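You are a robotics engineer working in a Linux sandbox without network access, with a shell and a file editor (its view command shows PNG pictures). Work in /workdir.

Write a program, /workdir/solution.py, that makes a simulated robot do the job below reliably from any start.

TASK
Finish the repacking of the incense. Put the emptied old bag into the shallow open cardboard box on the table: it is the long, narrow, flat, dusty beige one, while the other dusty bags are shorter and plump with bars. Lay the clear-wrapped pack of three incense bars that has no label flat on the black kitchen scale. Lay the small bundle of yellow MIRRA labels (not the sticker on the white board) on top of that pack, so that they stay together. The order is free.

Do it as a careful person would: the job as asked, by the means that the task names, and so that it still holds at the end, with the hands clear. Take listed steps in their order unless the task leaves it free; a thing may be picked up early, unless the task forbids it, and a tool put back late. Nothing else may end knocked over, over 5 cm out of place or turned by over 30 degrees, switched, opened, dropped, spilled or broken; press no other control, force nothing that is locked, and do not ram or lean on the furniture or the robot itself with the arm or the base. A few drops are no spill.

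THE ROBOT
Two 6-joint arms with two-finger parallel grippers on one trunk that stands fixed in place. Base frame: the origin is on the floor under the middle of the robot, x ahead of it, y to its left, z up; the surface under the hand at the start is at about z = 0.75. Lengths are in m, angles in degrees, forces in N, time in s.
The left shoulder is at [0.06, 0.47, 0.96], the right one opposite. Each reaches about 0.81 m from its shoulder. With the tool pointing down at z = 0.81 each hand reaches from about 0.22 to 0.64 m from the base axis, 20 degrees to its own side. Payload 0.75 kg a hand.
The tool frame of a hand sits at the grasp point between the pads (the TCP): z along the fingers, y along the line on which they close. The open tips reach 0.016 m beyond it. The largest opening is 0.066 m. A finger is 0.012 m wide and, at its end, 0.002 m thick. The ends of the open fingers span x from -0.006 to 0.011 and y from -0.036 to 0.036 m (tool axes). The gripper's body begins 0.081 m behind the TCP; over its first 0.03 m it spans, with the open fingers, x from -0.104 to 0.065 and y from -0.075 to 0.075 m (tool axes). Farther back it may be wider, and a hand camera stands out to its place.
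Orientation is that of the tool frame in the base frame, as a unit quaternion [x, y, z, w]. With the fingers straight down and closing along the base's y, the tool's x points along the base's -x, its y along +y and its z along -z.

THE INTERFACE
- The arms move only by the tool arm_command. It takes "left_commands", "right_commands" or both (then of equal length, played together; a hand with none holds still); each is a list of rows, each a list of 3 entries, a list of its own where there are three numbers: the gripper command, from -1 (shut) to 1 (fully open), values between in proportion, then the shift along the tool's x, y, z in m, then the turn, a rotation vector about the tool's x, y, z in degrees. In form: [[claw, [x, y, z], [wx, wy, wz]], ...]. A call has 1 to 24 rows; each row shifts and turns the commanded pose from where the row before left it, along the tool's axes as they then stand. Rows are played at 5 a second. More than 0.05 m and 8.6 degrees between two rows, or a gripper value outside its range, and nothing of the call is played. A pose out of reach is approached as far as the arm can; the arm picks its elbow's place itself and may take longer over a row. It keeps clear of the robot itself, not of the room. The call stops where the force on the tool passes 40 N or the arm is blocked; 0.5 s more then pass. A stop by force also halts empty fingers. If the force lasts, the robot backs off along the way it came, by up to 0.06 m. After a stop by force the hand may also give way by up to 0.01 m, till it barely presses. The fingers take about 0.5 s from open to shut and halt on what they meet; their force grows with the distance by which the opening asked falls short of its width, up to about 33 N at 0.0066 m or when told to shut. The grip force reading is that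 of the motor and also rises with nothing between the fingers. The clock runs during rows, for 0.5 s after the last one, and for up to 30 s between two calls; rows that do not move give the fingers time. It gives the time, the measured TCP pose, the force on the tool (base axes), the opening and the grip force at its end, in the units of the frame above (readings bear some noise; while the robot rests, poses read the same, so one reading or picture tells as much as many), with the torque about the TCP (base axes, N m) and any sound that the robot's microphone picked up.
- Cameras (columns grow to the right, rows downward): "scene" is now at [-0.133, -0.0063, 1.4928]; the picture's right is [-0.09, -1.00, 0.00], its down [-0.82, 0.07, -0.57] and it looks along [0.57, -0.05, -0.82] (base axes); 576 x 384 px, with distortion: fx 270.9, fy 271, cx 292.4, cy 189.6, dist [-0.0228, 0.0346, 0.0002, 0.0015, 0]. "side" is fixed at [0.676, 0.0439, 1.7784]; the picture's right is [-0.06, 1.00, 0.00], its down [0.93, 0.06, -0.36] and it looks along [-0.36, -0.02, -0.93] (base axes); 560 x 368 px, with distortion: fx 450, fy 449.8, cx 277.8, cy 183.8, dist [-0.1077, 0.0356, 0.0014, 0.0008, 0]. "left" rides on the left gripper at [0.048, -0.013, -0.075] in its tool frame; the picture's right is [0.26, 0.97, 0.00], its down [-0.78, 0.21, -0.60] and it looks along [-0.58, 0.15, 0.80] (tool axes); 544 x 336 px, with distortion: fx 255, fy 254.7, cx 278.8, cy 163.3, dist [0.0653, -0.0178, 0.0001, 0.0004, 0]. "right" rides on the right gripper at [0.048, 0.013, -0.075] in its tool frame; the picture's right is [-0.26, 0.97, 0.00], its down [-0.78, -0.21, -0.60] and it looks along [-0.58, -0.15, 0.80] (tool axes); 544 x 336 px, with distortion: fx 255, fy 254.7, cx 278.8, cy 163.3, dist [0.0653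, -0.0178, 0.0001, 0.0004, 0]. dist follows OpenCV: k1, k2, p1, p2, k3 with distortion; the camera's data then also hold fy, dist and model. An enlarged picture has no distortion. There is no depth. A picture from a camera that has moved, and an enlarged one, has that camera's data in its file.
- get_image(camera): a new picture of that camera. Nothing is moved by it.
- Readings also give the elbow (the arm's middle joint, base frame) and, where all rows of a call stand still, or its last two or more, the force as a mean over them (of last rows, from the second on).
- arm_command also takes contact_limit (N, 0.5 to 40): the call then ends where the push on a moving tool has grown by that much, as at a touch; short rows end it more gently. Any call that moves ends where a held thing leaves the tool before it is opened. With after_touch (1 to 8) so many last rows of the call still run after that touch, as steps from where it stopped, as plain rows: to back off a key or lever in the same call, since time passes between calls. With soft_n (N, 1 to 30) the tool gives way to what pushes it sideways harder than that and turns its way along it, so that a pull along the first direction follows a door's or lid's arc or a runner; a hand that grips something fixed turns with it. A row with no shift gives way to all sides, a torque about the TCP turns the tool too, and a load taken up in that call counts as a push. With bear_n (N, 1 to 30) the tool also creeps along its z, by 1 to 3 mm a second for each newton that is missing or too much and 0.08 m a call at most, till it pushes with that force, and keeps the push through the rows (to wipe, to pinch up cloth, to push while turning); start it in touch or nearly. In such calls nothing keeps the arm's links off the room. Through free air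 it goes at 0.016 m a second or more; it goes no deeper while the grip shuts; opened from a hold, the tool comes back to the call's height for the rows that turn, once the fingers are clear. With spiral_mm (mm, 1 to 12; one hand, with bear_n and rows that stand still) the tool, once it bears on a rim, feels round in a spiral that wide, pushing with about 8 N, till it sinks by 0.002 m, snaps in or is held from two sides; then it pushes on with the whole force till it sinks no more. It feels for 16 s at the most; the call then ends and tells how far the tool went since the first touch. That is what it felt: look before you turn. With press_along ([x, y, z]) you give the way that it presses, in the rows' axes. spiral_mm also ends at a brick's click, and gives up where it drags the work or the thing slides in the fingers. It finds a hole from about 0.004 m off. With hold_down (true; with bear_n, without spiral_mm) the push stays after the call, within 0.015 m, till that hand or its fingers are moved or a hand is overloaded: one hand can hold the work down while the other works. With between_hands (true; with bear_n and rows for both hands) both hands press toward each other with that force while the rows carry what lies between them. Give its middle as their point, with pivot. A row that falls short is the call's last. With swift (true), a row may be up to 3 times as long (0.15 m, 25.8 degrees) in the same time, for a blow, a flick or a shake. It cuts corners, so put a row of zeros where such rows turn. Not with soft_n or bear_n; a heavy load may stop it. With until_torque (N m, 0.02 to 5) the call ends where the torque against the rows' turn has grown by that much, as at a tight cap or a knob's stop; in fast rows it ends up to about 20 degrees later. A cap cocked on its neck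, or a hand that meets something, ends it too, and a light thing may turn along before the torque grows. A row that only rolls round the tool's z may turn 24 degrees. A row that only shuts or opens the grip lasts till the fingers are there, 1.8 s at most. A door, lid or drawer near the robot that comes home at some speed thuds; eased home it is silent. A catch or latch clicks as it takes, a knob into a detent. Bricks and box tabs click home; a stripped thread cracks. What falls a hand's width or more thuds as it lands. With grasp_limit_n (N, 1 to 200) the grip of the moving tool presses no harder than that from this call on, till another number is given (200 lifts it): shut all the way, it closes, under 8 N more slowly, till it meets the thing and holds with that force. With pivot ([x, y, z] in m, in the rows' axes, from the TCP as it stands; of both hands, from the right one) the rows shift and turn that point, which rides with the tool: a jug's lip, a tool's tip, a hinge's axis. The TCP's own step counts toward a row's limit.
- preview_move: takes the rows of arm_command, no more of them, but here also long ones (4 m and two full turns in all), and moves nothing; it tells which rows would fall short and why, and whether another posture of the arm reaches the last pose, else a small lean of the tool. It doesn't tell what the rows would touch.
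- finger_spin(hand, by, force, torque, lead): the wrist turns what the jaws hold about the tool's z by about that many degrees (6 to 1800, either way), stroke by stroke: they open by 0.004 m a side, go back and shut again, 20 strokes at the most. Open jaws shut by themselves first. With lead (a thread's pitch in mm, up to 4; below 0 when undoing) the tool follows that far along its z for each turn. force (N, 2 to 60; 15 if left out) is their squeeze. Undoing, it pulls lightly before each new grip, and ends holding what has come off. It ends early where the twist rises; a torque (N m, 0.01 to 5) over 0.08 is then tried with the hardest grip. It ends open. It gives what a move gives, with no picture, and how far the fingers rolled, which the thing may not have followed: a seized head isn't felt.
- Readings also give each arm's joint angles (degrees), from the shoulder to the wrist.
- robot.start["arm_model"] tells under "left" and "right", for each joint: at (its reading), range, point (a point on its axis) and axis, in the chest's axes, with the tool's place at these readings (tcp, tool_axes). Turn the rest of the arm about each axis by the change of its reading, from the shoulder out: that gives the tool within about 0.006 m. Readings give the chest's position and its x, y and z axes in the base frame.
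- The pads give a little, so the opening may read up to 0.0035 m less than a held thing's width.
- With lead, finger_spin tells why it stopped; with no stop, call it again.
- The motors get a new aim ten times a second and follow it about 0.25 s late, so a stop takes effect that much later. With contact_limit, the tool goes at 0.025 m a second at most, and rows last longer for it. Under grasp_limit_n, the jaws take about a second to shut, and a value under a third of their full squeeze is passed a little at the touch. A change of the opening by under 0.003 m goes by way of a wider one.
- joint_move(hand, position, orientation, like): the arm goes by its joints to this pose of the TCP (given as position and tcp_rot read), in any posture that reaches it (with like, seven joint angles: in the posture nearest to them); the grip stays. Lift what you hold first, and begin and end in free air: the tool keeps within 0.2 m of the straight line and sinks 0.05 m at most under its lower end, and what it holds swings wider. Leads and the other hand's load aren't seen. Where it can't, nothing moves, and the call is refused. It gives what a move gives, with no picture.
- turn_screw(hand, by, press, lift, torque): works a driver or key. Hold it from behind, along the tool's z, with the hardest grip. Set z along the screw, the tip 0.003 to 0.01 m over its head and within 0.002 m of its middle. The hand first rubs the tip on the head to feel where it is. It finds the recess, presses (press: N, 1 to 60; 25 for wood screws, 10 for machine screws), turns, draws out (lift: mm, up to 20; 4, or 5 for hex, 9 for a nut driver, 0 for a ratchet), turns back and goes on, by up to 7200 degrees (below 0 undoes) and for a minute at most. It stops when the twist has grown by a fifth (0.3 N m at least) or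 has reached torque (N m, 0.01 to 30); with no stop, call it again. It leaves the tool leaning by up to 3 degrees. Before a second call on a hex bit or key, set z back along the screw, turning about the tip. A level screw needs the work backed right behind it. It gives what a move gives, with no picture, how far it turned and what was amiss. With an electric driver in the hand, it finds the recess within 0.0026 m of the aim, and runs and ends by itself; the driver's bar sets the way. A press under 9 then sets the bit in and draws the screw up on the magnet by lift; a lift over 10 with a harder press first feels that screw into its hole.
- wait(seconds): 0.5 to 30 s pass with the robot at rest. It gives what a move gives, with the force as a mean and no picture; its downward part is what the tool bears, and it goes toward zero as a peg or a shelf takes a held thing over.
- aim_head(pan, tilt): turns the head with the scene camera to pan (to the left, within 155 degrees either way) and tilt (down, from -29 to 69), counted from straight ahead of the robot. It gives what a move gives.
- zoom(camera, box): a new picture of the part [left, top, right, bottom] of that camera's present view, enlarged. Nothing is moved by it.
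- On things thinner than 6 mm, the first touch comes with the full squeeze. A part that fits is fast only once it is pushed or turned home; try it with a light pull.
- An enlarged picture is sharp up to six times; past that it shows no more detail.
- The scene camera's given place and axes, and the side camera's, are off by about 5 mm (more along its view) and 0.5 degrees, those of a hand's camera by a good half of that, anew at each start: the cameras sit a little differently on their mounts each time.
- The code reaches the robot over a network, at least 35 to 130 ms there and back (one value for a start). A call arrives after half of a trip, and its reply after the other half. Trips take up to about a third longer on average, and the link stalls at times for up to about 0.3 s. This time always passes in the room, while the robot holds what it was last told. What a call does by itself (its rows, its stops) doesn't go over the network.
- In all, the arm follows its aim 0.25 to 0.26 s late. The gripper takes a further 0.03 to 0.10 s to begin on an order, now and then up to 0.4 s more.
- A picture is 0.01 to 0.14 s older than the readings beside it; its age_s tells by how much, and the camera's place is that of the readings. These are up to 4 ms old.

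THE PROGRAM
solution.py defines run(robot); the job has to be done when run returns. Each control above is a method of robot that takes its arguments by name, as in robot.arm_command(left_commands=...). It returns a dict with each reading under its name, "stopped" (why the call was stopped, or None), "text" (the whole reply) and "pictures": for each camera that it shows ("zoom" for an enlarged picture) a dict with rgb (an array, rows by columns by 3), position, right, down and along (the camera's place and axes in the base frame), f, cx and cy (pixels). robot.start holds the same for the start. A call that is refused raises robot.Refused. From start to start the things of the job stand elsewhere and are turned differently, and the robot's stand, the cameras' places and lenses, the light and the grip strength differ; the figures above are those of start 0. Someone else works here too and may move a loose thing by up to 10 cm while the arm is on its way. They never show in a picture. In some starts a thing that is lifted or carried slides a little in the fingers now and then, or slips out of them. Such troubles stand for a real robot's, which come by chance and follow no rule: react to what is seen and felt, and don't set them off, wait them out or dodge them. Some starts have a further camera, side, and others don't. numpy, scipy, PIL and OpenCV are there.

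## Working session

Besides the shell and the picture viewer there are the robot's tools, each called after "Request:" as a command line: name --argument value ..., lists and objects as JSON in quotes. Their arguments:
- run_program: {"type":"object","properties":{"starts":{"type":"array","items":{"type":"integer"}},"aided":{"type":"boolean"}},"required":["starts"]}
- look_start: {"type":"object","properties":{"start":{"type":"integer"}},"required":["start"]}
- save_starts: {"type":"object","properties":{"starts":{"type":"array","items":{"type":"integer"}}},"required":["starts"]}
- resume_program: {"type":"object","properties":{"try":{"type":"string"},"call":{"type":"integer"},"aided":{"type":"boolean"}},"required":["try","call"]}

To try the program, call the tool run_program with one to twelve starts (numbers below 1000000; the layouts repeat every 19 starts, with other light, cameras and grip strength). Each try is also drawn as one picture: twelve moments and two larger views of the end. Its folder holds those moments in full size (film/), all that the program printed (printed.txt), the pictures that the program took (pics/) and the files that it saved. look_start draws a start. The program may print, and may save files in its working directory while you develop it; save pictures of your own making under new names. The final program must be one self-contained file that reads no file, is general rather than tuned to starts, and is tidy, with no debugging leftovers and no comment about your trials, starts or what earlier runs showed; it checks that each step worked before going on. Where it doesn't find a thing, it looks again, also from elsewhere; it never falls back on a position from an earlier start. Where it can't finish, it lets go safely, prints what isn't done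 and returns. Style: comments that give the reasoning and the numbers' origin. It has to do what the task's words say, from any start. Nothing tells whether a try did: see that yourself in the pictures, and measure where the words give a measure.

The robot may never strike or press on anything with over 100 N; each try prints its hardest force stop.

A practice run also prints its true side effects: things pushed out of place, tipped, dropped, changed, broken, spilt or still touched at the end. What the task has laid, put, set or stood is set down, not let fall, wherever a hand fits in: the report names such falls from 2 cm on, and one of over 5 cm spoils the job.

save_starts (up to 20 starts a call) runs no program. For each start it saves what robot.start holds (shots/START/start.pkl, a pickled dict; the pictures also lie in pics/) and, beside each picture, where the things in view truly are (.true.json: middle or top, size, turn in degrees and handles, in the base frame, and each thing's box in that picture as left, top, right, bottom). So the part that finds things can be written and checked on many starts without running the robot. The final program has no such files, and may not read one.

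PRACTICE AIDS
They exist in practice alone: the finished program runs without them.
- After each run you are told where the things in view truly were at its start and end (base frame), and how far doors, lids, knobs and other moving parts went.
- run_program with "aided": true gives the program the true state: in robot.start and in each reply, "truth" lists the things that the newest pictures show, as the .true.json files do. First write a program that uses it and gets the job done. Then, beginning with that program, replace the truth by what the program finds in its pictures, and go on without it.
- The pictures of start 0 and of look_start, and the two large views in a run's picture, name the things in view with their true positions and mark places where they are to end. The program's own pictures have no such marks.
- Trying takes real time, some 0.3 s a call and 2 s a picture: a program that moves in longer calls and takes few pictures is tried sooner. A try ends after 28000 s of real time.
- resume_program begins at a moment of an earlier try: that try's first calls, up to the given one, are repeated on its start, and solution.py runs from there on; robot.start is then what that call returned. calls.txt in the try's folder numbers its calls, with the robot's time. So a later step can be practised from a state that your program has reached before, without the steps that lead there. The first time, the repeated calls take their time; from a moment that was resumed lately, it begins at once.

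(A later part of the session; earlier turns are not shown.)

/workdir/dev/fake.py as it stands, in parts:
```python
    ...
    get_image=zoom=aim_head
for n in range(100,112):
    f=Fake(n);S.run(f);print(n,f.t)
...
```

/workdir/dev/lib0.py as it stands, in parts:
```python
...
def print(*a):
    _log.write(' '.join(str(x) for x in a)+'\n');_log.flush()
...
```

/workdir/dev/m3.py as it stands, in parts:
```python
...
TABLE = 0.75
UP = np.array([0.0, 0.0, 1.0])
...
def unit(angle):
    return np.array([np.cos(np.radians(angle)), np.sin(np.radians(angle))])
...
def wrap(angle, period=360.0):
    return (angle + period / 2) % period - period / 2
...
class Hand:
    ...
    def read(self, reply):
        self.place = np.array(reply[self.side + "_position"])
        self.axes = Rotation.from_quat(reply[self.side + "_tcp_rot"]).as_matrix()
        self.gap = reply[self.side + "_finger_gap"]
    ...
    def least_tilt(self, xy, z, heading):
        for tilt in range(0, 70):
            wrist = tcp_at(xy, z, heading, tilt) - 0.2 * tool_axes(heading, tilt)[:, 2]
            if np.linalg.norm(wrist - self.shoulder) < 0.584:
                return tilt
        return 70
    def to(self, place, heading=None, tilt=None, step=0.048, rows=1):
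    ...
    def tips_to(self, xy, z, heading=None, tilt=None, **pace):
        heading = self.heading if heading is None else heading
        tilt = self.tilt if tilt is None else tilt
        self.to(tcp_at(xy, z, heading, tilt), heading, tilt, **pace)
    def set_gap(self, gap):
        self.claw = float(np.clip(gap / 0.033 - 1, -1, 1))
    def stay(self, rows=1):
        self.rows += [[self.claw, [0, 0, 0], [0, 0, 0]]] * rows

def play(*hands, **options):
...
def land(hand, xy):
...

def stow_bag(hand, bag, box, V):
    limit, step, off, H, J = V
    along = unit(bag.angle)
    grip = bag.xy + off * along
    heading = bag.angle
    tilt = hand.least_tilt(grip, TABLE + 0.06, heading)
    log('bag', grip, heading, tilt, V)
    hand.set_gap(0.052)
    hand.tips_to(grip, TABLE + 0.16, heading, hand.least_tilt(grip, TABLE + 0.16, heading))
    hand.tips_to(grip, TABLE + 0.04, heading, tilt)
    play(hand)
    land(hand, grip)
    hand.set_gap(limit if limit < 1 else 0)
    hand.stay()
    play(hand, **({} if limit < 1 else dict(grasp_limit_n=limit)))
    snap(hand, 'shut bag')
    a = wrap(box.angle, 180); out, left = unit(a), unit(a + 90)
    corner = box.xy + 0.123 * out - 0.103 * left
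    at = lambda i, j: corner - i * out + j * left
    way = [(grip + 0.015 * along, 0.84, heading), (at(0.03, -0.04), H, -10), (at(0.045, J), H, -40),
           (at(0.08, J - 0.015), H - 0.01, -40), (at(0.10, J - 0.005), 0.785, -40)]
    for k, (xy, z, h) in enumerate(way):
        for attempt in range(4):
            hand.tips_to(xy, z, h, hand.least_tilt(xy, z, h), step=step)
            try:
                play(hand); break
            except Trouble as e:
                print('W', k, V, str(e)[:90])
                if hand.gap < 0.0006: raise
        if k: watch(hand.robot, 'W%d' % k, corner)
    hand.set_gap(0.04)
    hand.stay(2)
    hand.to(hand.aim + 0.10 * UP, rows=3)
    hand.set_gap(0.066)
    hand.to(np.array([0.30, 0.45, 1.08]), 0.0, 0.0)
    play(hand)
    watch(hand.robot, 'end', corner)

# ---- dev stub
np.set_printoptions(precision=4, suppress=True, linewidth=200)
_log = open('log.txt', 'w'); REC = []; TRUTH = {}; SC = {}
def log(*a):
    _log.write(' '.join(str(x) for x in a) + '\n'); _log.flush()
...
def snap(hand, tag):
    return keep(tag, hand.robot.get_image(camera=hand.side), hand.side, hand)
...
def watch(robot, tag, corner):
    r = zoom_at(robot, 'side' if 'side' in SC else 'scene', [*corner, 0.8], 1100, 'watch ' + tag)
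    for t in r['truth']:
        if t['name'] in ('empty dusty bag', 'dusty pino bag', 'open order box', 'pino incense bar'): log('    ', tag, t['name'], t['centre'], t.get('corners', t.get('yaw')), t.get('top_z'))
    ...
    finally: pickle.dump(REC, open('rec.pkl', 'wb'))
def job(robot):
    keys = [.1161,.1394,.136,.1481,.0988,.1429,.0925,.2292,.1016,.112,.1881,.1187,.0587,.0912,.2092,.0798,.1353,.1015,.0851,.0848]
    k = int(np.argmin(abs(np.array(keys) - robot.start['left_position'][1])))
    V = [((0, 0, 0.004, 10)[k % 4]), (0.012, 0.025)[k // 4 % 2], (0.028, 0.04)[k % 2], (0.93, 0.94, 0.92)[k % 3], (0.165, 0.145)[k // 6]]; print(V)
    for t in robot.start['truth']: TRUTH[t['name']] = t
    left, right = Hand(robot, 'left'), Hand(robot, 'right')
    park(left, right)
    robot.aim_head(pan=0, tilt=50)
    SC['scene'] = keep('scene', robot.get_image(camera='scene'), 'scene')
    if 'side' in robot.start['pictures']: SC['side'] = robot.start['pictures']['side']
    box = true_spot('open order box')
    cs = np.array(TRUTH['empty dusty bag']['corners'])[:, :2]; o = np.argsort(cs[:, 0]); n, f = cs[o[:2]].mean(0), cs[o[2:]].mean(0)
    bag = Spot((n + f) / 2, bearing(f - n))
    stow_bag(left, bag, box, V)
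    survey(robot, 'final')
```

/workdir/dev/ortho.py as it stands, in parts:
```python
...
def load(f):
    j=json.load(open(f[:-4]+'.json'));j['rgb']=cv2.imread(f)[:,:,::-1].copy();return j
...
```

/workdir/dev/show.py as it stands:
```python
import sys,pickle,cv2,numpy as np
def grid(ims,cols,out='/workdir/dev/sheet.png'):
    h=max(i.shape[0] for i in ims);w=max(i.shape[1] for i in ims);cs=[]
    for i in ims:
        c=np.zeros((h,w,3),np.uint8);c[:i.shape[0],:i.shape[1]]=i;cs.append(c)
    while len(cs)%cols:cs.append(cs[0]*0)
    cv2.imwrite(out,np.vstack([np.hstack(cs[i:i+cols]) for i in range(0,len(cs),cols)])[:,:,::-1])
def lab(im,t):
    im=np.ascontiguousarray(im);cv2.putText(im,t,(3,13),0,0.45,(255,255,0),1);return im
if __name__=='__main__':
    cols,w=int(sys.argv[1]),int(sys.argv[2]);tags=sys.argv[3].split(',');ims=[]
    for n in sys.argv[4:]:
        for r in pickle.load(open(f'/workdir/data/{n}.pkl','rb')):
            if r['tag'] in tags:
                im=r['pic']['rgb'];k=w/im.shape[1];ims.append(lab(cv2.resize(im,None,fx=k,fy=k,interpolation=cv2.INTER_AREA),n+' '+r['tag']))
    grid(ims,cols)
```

View /workdir/dev/s1.png

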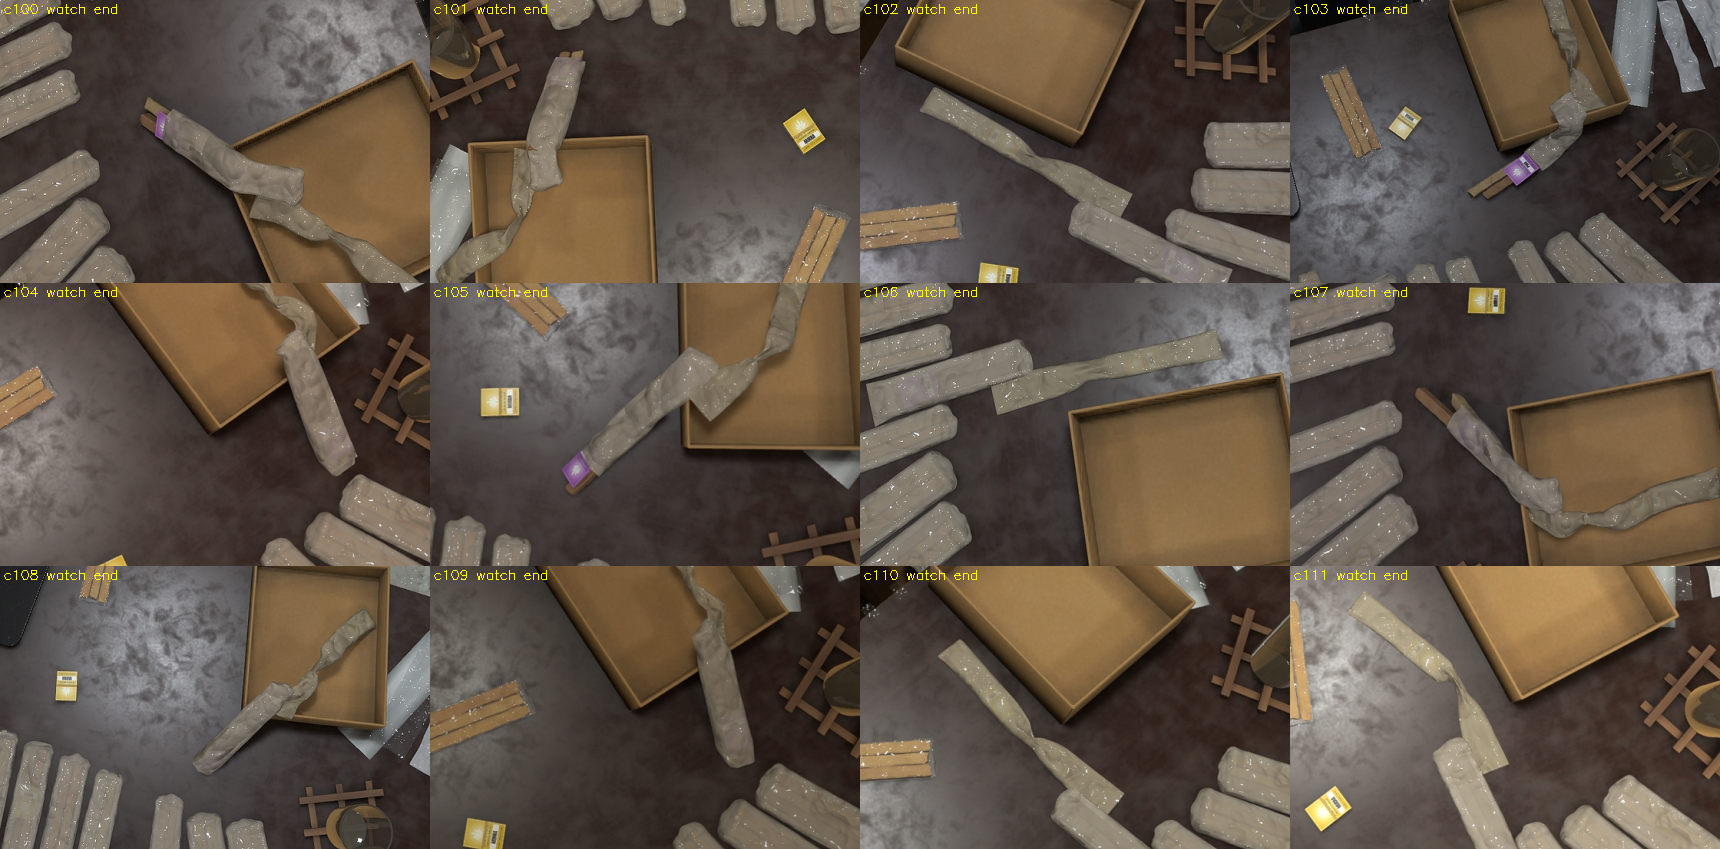

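View /workdir/dev/sheet.png

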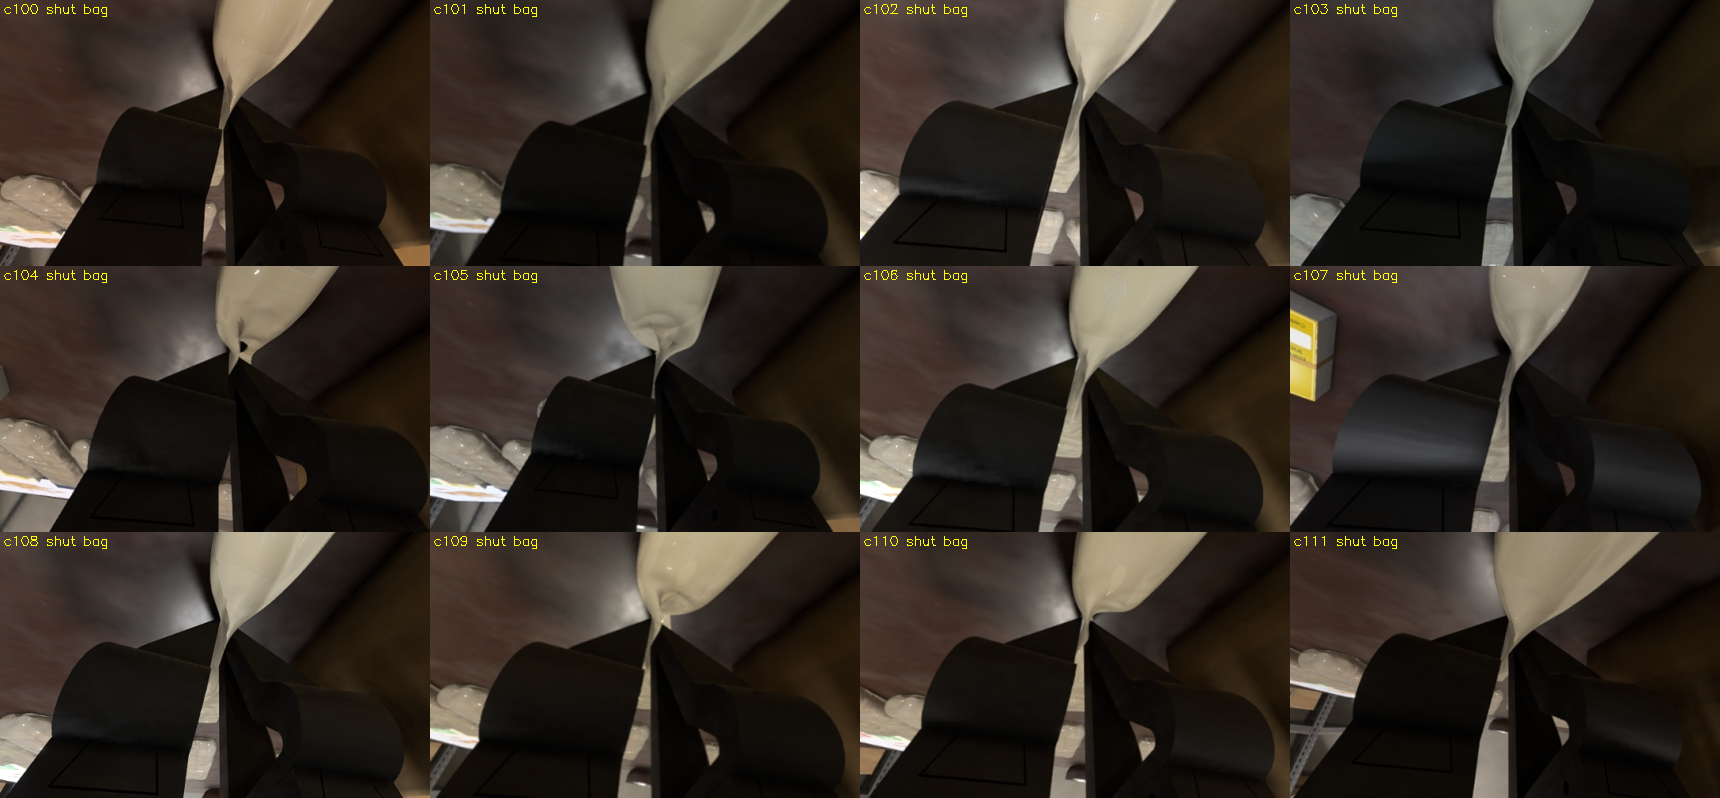

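```bash
cd /workdir; ls runs/013_start102/film; python - <<'E'
import sys,glob,cv2;sys.path.insert(0,'dev')
from show import *
ims=[]
for r in ('013_start102','013_start104','013_start105','013_start108','013_start107','014_start105'):
    fs=sorted(glob.glob(f'runs/{r}/film/*'))
    im=cv2.imread(f'runs/{r}/film.png')[:,:,::-1];print(im.shape,len(fs))
    im=cv2.imread(fs[-1])[:,:,::-1];print(fs[-1],im.shape);k=600/im.shape[1];ims.append(lab(cv2.resize(im,None,fx=k,fy=k),r))
grid(ims,3)
E
```

```text
00_0s.png
01_3s.png
02_3s.png
03_9s.png
04_15s.png
05_15s.png
06_21s.png
07_21s.png
08_28s.png
09_34s.png
10_34s.png
11_37s.png
(1000, 1280, 3) 12
runs/013_start102/film/11_37s.png (400, 640, 3)
(1000, 1280, 3) 12
runs/013_start104/film/11_28s.png (400, 640, 3)
(1000, 1280, 3) 12
runs/013_start105/film/11_40s.png (400, 640, 3)
(1000, 1280, 3) 12
runs/013_start108/film/11_31s.png (400, 640, 3)
(1000, 1280, 3) 12
runs/013_start107/film/11_24s.png (400, 640, 3)
(1000, 1280, 3) 12
runs/014_start105/film/11_14s.png (400, 640, 3)
```

View /workdir/dev/sheet.png

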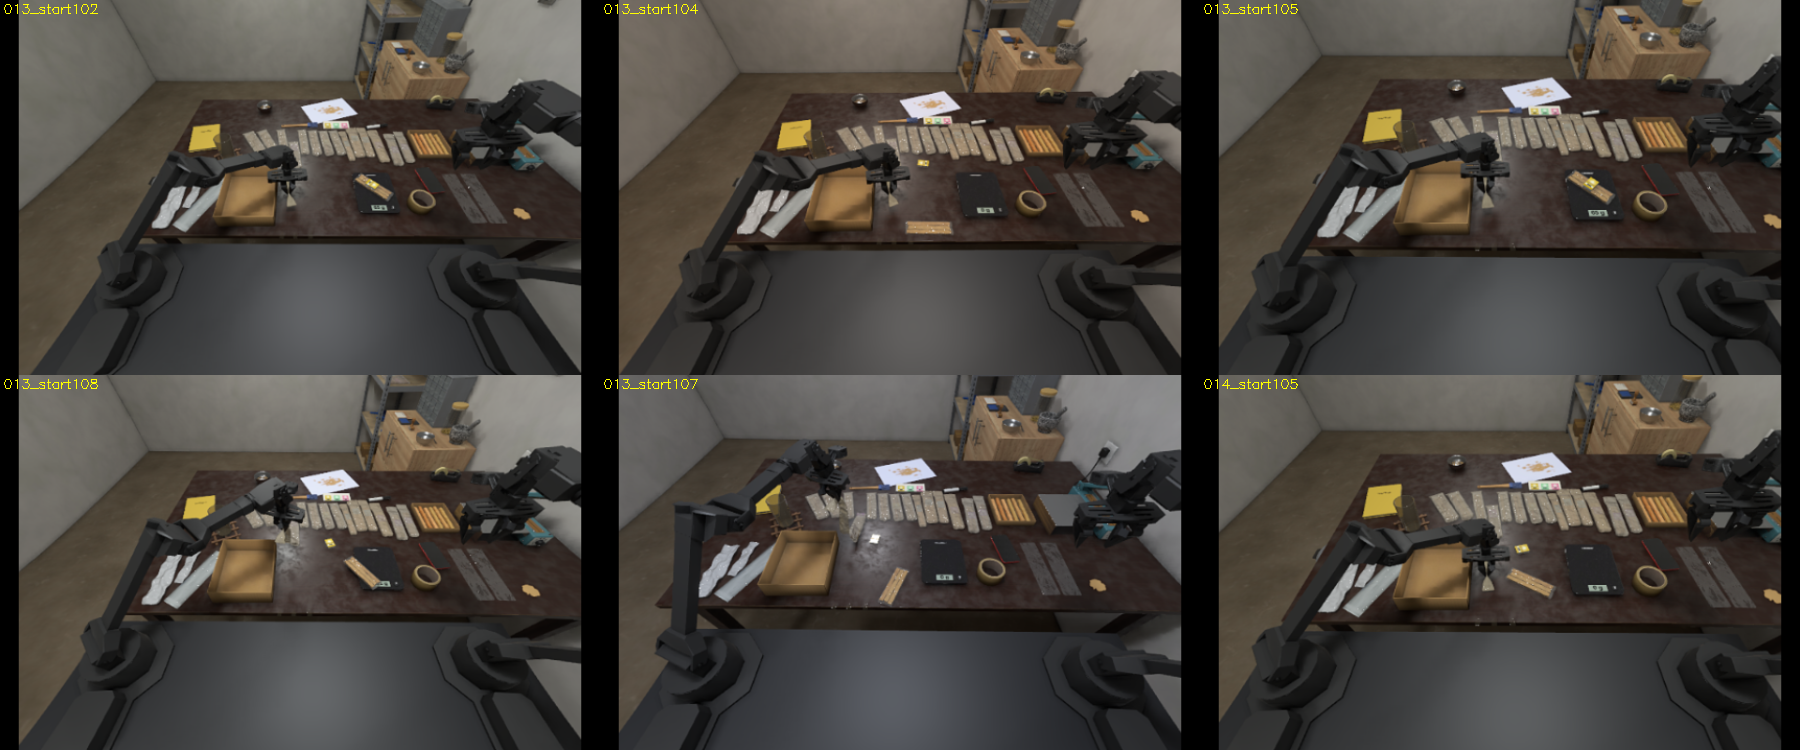

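```bash
cd /workdir; head -12 runs/015_start111/calls.txt; python - <<'E'
s=open('dev/m3.py').read()
a=s.index('def job')
s=s[:a]+'''def job(robot):
    hand = Hand(robot, 'left'); hand.set_gap(0.052)
    print(robot.start['left_joint angles'], robot.start['left_elbow'])
    home = hand.place.copy(); h0, t0 = hand.heading, hand.tilt
    for step in (0.012, 0.012, 0.025):
        hand.to(home + [0.014, 0.001, 0.087], h0, t0 + 6, step=step)
        try: play(hand); print('ok', hand.place)
        except Trouble as e: print(step, hand.place, str(e)[:90])
        hand.to(home - [0, 0, 0.008], h0, t0, step=0.02)
        try: play(hand); print('down', hand.place)
        except Trouble as e: print('down', hand.place, str(e)[:90])
    import json
    print(json.dumps(robot.start.get('arm_model', {}).get('left')))
'''
open('solution.py','w').write(s)
E
python - <<'E'
import pickle,numpy as np
s=pickle.load(open('/workdir/shots/111/start.pkl','rb'));m=s['arm_model']['left']
print(m)
E
```

```text
1 2.2 s arm_command
2 3.4 s aim_head
3 3.5 s get_image
4 7.0 s arm_command
5 8.7 s arm_command
6 12.8 s arm_command
7 13.0 s get_image
8 14.5 s arm_command
9 15.7 s arm_command
10 17.4 s arm_command
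11 18.5 s arm_command
12 19.6 s arm_command
{'at': [52.04, 17.67, 0.01, 71.07, 0.11, 91.96, 51.85], 'range': [[-175.0, 175.0], [-104.0, 70.0], [0.0, 0.0], [2.0, 178.0], [-175.0, 175.0], [-105.0, 126.0], [-175.0, 175.0]], 'point': [[0.06, 0.47, -0.048], [0.06, 0.47, 0.0], [0.06, 0.47, 0.0], [0.1509, 0.3535, 0.2678], [0.2739, 0.1958, 0.2721], [0.3354, 0.117, 0.2743], [0.3345, 0.1179, 0.1696]], 'axis': [[0.0, 0.0, -1.0], [0.7884, 0.6152, 0.0], [0.0, 0.0, 0.0], [0.7884, 0.6152, 0.0], [-0.615, 0.7882, -0.0219], [0.7884, 0.6151, -0.0019], [0.0091, -0.0086, 0.9999]], 'slides': [False, False, False, False, False, False, False], 'tcp': [0.3337, 0.1187, 0.0746], 'tool_axes': [[-1.0, 0.0024, 0.0083], [0.0025, 1.0, 0.0085], [-0.0083, 0.0086, -0.9999]]}
```

Request:
resume_program --try "015_start111" --call 5 --aided true

```text
start 111: the program ran to its end; ended at 20 s after 6 calls; force stops 0; side effects: none; picture: runs/016_start111/film.png
truly, at the start (base frame, m): empty dusty bag middle [0.554, 0.067, 0.756]; order box top [0.468, 0.226, 0.756], turned -89.0 degrees; unlabelled incense pack middle [0.438, -0.093, 0.756], turned -106.0 degrees; kitchen scale pan top [0.518, -0.3, 0.768], turned -90.0 degrees; bundle of mirra labels middle [0.63, -0.118, 0.755], turned -166.0 degrees; open order box middle [0.468, 0.226, 0.787], turned -89.0 degrees; label slip middle [0.529, 0.065, 0.751], its own corners [[0.505, 0.074, 0.751], [0.506, 0.053, 0.751], [0.554, 0.057, 0.751], [0.552, 0.078, 0.751]], 100% lying open; kitchen scale tare button middle [0.414, -0.355, 0.769], slid to -0.0 (shut 0.0, open 0.002); kitchen scale middle [0.5, -0.3, 0.759], turned -90.0 degrees; sealed bundle of cellophane bags middle [0.454, 0.421, 0.752], its own corners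 [[0.344, 0.518, 0.753], [0.311, 0.456, 0.753], [0.564, 0.325, 0.752], [0.597, 0.387, 0.753]], 100% lying open; new cellophane bag middle [0.449, 0.427, 0.755]
truly, at the end (base frame, m): empty dusty bag middle [0.554, 0.068, 0.756]; order box top [0.466, 0.233, 0.757], turned -87.0 degrees; unlabelled incense pack middle [0.438, -0.093, 0.756], turned -106.0 degrees; kitchen scale pan top [0.518, -0.3, 0.768], turned -90.0 degrees; bundle of mirra labels middle [0.63, -0.118, 0.755], turned -166.0 degrees; label slip middle [0.53, 0.066, 0.751], its own corners [[0.506, 0.075, 0.751], [0.506, 0.054, 0.751], [0.554, 0.056, 0.751], [0.554, 0.077, 0.751]], 100% lying open; pino incense bar middle [0.74, 0.055, 0.756], turned -82.0 degrees; pino incense bar middle [0.745, 0.04, 0.756], turned -82.0 degrees; dusty pino bag middle [0.755, 0.049, 0.757]; open order box middle [0.466, 0.232, 0.788], turned -87.0 degrees; pino label slip middle [0.794, 0.054, 0.762], its own corners [[0.768, 0.068, 0.763], [0.772, 0.034, 0.763], [0.82, 0.04, 0.762], [0.815, 0.074, 0.763]], 100% lying open; rosa incense bar middle [0.837, 0.014, 0.756], turned -84.0 degrees; canela incense bar middle [0.84, 0.123, 0.756], turned -79.0 degrees; canela incense bar middle [0.845, 0.11, 0.756], turned -79.0 degrees; rosa incense bar middle [0.841, 0.0, 0.756], turned -84.0 degrees; dusty canela bag middle [0.855, 0.119, 0.757]
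truly, parts that move: kitchen scale tare button slides from 0 (shut) to 2 (open) mm: -0 at the start, -0 to -0 on the way, -0 at the end
[45.3, 65.9, 0.0, 42.2, -33.5, 52.8, 66.2] [0.2717, 0.2596, 1.0278]
ok [0.5947 0.0719 0.8313]
down [0.5863 0.0663 0.7719]
ok [0.5961 0.0715 0.8336]
down [0.5859 0.0675 0.7719]
ok [0.595  0.0729 0.8301]
down [0.585  0.0666 0.772 ]
{"at": [52.04, 17.67, 0.01, 71.07, 0.11, 91.96, 51.85], "range": [[-175.0, 175.0], [-104.0, 70.0], [0.0, 0.0], [2.0, 178.0], [-175.0, 175.0], [-105.0, 126.0], [-175.0, 175.0]], "point": [[0.06, 0.47, -0.048], [0.06, 0.47, 0.0], [0.06, 0.47, 0.0], [0.1509, 0.3535, 0.2678], [0.2739, 0.1958, 0.2721], [0.3354, 0.117, 0.2743], [0.3345, 0.1179, 0.1696]], "axis": [[0.0, 0.0, -1.0], [0.7884, 0.6152, 0.0], [0.0, 0.0, 0.0], [0.7884, 0.6152, 0.0], [-0.615, 0.7882, -0.0219], [0.7884, 0.6151, -0.0019], [0.0091, -0.0086, 0.9999]], "slides": [false, false, false, false, false, false, false], "tcp": [0.3337, 0.1187, 0.0746], "tool_axes": [[-1.0, 0.0024, 0.0083], [0.0025, 1.0, 0.0085], [-0.0083, 0.0086, -0.9999]]}
```

```bash
cd /workdir; python - <<'E'
s=open('dev/m3.py').read()
a=s.index('def job')
s=s[:a]+'''def job(robot):
    hand = Hand(robot, 'left'); hand.set_gap(0)
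    def attempt(tag, d=(0, 0, 0.05)):
        hand.to(hand.aim + d, step=0.012)
        try: play(hand); print(tag, 'ok', hand.place, hand.gap); return True
        except Trouble as e: print(tag, hand.place, hand.gap, str(e)[:90])
    r = robot.wait(seconds=1); print(r['left_contact_force'], r['left_torque'], r['left_grasp_force'])
    attempt('slide', (0.04, 0.0, 0.0))
    hand.stay(2); play(hand, grasp_limit_n=200)
    if attempt('full'): return
    for gap in (0.004, 0.012, 0.05):
        hand.set_gap(gap); hand.stay(2); hand.set_gap(0); hand.stay(2); play(hand)
        if attempt('regrip %g' % gap): return
'''
open('solution.py','w').write(s)
E
sed -n 1,14p runs/014_start110/calls.txt
```

```text
1 2.0 s arm_command
2 3.3 s aim_head
3 3.5 s get_image
4 6.3 s arm_command
5 6.5 s get_image
6 8.8 s arm_command
7 12.7 s arm_command
8 13.7 s arm_command
9 13.8 s get_image
10 15.5 s arm_command
11 17.1 s arm_command
12 17.3 s zoom
13 18.8 s arm_command
14 20.7 s arm_command
```

Request:
resume_program --try "015_start111" --call 8

```text
start 111: the program ran to its end; ended at 18 s after 3 calls; force stops 3, the hardest at 41 N; side effects: old bag is still touched; picture: runs/017_start111/film.png
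truly, at the start (base frame, m): empty dusty bag middle [0.554, 0.067, 0.756]; order box top [0.468, 0.226, 0.756], turned -89.0 degrees; unlabelled incense pack middle [0.438, -0.093, 0.756], turned -106.0 degrees; kitchen scale pan top [0.518, -0.3, 0.768], turned -90.0 degrees; bundle of mirra labels middle [0.63, -0.118, 0.755], turned -166.0 degrees; open order box middle [0.468, 0.226, 0.787], turned -89.0 degrees; label slip middle [0.529, 0.065, 0.751], its own corners [[0.505, 0.074, 0.751], [0.506, 0.053, 0.751], [0.554, 0.057, 0.751], [0.552, 0.078, 0.751]], 100% lying open; kitchen scale tare button middle [0.414, -0.355, 0.769], slid to -0.0 (shut 0.0, open 0.002); kitchen scale middle [0.5, -0.3, 0.759], turned -90.0 degrees; sealed bundle of cellophane bags middle [0.454, 0.421, 0.752], its own corners [[0.344, 0.518, 0.753], [0.311, 0.456, 0.753], [0.564, 0.325, 0.752], [0.597, 0.387, 0.753]], 100% lying open; new cellophane bag middle [0.449, 0.427, 0.755]
truly, at the end (base frame, m): empty dusty bag middle [0.558, 0.073, 0.758]; order box top [0.466, 0.232, 0.756], turned -88.0 degrees; unlabelled incense pack middle [0.438, -0.093, 0.756], turned -106.0 degrees; kitchen scale pan top [0.518, -0.3, 0.768], turned -90.0 degrees; bundle of mirra labels middle [0.63, -0.118, 0.755], turned -166.0 degrees; label slip middle [0.532, 0.072, 0.754], its own corners [[0.509, 0.084, 0.752], [0.508, 0.063, 0.752], [0.555, 0.06, 0.757], [0.556, 0.081, 0.757]], 100% lying open; pino incense bar middle [0.738, 0.056, 0.756], turned -83.0 degrees; pino incense bar middle [0.742, 0.041, 0.756], turned -83.0 degrees; dusty pino bag middle [0.753, 0.049, 0.757]; open order box middle [0.466, 0.231, 0.787], turned -88.0 degrees; pino label slip middle [0.792, 0.054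, 0.762], its own corners [[0.766, 0.068, 0.762], [0.77, 0.034, 0.762], [0.818, 0.04, 0.762], [0.814, 0.074, 0.762]], 100% lying open; rosa incense bar middle [0.837, 0.014, 0.756], turned -84.0 degrees; canela incense bar middle [0.84, 0.123, 0.756], turned -79.0 degrees; canela incense bar middle [0.845, 0.11, 0.756], turned -79.0 degrees; rosa incense bar middle [0.841, 0.0, 0.756], turned -84.0 degrees; dusty canela bag middle [0.855, 0.119, 0.757]
truly, parts that move: kitchen scale tare button slides from 0 (shut) to 2 (open) mm: -0 at the start, -0 to -0 on the way, -0 at the end
[0.0, -0.4, 0.3] [0.37, 0.13, 0.16] 9.8
slide [0.5857 0.0676 0.772 ] 0.0019 stopped in row 2 (left hand): the force on the tool passed its limit at 40 N (the readings
TROUBLE stopped in row 2 (left hand): the force on the tool passed its limit at 41 N (the readings are from after the stop); the commanded pose is now the measured one
```

```bash
cd /workdir; python - <<'E'
s=open('dev/m3.py').read()
a=s.index('def job')
s=s[:a]+'''def job(robot):
    hand = Hand(robot, 'left'); hand.set_gap(0)
    def go(tag, **k):
        try: play(hand, **k); print(tag, 'ok', hand.place, hand.gap); return True
        except Trouble as e: print(tag, hand.place, hand.gap, str(e)[:90])
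    def attempt(tag, d=(0, 0, 0.05)):
        hand.to(hand.aim + d, step=0.012); return go(tag)
    for k in range(3):
        hand.stay(1); go('stay'); r = robot.wait(seconds=0.5); print(r['left_contact_force'], r['left_torque'], r['left_grasp_force'], r['stopped'])
    hand.stay(2); go('limit', grasp_limit_n=200)
    if attempt('full'): return
    for gap in (0.005, 0.012, 0.05):
        hand.set_gap(gap); hand.stay(2); go('open')
        hand.set_gap(0); hand.stay(2); go('shut')
        if attempt('regrip %g' % gap): return
'''
open('solution.py','w').write(s)
E
```

```text
(no output)
```

Request:
resume_program --try "015_start111" --call 8

```text
start 111: the program ran to its end; ended at 23 s after 8 calls; force stops 2, the hardest at 40 N; side effects: old bag is still touched; picture: runs/018_start111/film.png
truly, at the start (base frame, m): empty dusty bag middle [0.554, 0.067, 0.756]; order box top [0.468, 0.226, 0.756], turned -89.0 degrees; unlabelled incense pack middle [0.438, -0.093, 0.756], turned -106.0 degrees; kitchen scale pan top [0.518, -0.3, 0.768], turned -90.0 degrees; bundle of mirra labels middle [0.63, -0.118, 0.755], turned -166.0 degrees; open order box middle [0.468, 0.226, 0.787], turned -89.0 degrees; label slip middle [0.529, 0.065, 0.751], its own corners [[0.505, 0.074, 0.751], [0.506, 0.053, 0.751], [0.554, 0.057, 0.751], [0.552, 0.078, 0.751]], 100% lying open; kitchen scale tare button middle [0.414, -0.355, 0.769], slid to -0.0 (shut 0.0, open 0.002); kitchen scale middle [0.5, -0.3, 0.759], turned -90.0 degrees; sealed bundle of cellophane bags middle [0.454, 0.421, 0.752], its own corners [[0.344, 0.518, 0.753], [0.311, 0.456, 0.753], [0.564, 0.325, 0.752], [0.597, 0.387, 0.753]], 100% lying open; new cellophane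 bag middle [0.449, 0.427, 0.755]
truly, at the end (base frame, m): empty dusty bag middle [0.551, 0.075, 0.767]; order box top [0.466, 0.232, 0.756], turned -88.0 degrees; unlabelled incense pack middle [0.438, -0.093, 0.756], turned -106.0 degrees; kitchen scale pan top [0.518, -0.3, 0.768], turned -90.0 degrees; bundle of mirra labels middle [0.63, -0.118, 0.755], turned -166.0 degrees; label slip middle [0.528, 0.073, 0.767], its own corners [[0.504, 0.083, 0.764], [0.505, 0.062, 0.764], [0.552, 0.063, 0.77], [0.551, 0.084, 0.771]], 100% lying open; pino incense bar middle [0.726, 0.059, 0.757], turned -86.0 degrees; pino incense bar middle [0.729, 0.044, 0.756], turned -86.0 degrees; dusty pino bag middle [0.742, 0.051, 0.757]; open order box middle [0.466, 0.231, 0.787], turned -88.0 degrees; pino label slip middle [0.78, 0.055, 0.762], its own corners [[0.754, 0.07, 0.763], [0.757, 0.036, 0.762], [0.805, 0.04, 0.762], [0.802, 0.074, 0.763]], 100% lying open; canela incense bar middle [0.84, 0.123, 0.756], turned -79.0 degrees; rosa incense bar middle [0.837, 0.014, 0.756], turned -84.0 degrees; canela incense bar middle [0.845, 0.11, 0.756], turned -79.0 degrees; rosa incense bar middle [0.841, 0.0, 0.756], turned -84.0 degrees; dusty canela bag middle [0.855, 0.119, 0.757]
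truly, parts that move: kitchen scale tare button slides from 0 (shut) to 2 (open) mm: -0 at the start, -0 to -0 on the way, -0 at the end
stay ok [0.5852 0.0689 0.7722] 0.0019
[1.2, -1.6, 1.1] [0.41, 0.12, 0.15] 10.1 None
stay ok [0.5852 0.0688 0.7722] 0.0019
[-0.2, -1.2, -0.1] [0.35, 0.11, 0.15] 10.8 None
stay ok [0.5853 0.0687 0.7722] 0.0019
[-0.1, -0.2, 0.8] [0.31, 0.09, 0.1] 10.4 None
limit [0.5863 0.0684 0.7746] 0.0017 stopped in row 2 (left hand): the force on the tool passed its limit at 40 N (the readings
full ok [0.5791 0.0738 0.7845] 0.0017
```

```bash
cd /workdir; python - <<'E'
s=open('dev/m3.py').read()
a=s.index('def stow_bag'); b=s.index('# ---- dev stub')
new='''def stow_bag(hand, bag, box, V):
    step, H, J, I = V
    along = unit(bag.angle)
    grip = bag.xy + 0.028 * along
    heading = bag.angle
    tilt = hand.least_tilt(grip, TABLE + 0.03, heading)
    log('bag', grip, heading, tilt, V)
    hand.set_gap(0.066)
    back = -0.03 * along
    hand.tips_to(grip + back, TABLE + 0.16, heading, hand.least_tilt(grip + back, TABLE + 0.16, heading))
    hand.tips_to(grip + back, TABLE + 0.10, heading, hand.least_tilt(grip + back, TABLE + 0.10, heading))
    play(hand)
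    snap(hand, 'hover bag')
    hand.set_gap(0.054)
    hand.tips_to(grip, TABLE + 0.03, heading, tilt)
    play(hand)
    snap(hand, 'low bag')
    land(hand, grip)
    hand.set_gap(0)
    hand.stay()
    play(hand)
    a = wrap(box.angle, 180); out, left = unit(a), unit(a + 90)
    corner = box.xy + 0.123 * out - 0.103 * left
    at = lambda i, j: corner - i * out + j * left
    way = [(grip + 0.025 * along, 0.84, heading), (at(-0.035, -0.03), H, -10), (at(-0.03, J), H, -30),
           (at(I, J + 0.025), H, -32), (at(I + 0.025, J + 0.035), 0.78, -32)]
    for k, (xy, z, h) in enumerate(way):
        for attempt in range(5):
            hand.tips_to(xy, z, h, max(min(tilt, 25), hand.least_tilt(xy, z, h)), step=step)
            try:
                play(hand); break
            except Trouble as e:
                print('W', k, str(e)[60:80])
                if hand.gap < 0.0006: raise
        if k > 1: watch(hand.robot, 'W%d' % k, corner)
        if k in (0, 3): snap(hand, 'W%d bag' % k)
    hand.set_gap(0.04)
    hand.stay(2)
    hand.to(hand.aim + 0.11 * UP, rows=3)
    hand.set_gap(0.066)
    hand.to(np.array([0.30, 0.45, 1.08]), 0.0, 0.0)
    play(hand)
    watch(hand.robot, 'end', corner)

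'''
s=s[:a]+new+s[b:]
import re
s=re.sub(r"    V = \[.*\n","    k -= 8; V = [(0.015, 0.028)[k % 2], (0.915, 0.925, 0.935)[k % 3], (0.05, 0.065)[k // 2 % 2], (0.05, 0.065)[k // 6]]; print(V)\n",s)
open('dev/m4.py','w').write(s); open('solution.py','w').write(s)
E
sed -i 's/range(100,112)/range(108,120)/' dev/fake.py; python dev/fake.py 2>&1 | tail -24 | paste - -
```

```text
[0.015, 0.915, 0.05, 0.05]	108 22.349999999999998
[0.028, 0.925, 0.05, 0.05]	109 19.35
[0.015, 0.935, 0.065, 0.05]	110 22.550000000000004
[0.028, 0.915, 0.065, 0.05]	111 19.349999999999998
[0.015, 0.925, 0.05, 0.05]	112 22.75
[0.028, 0.935, 0.05, 0.05]	113 19.35
[0.015, 0.915, 0.065, 0.065]	114 22.15
[0.028, 0.925, 0.065, 0.065]	115 19.55
[0.015, 0.935, 0.05, 0.065]	116 22.550000000000004
[0.028, 0.915, 0.05, 0.065]	117 18.95
[0.015, 0.925, 0.065, 0.065]	118 22.75
[0.028, 0.935, 0.065, 0.065]	119 19.55
```

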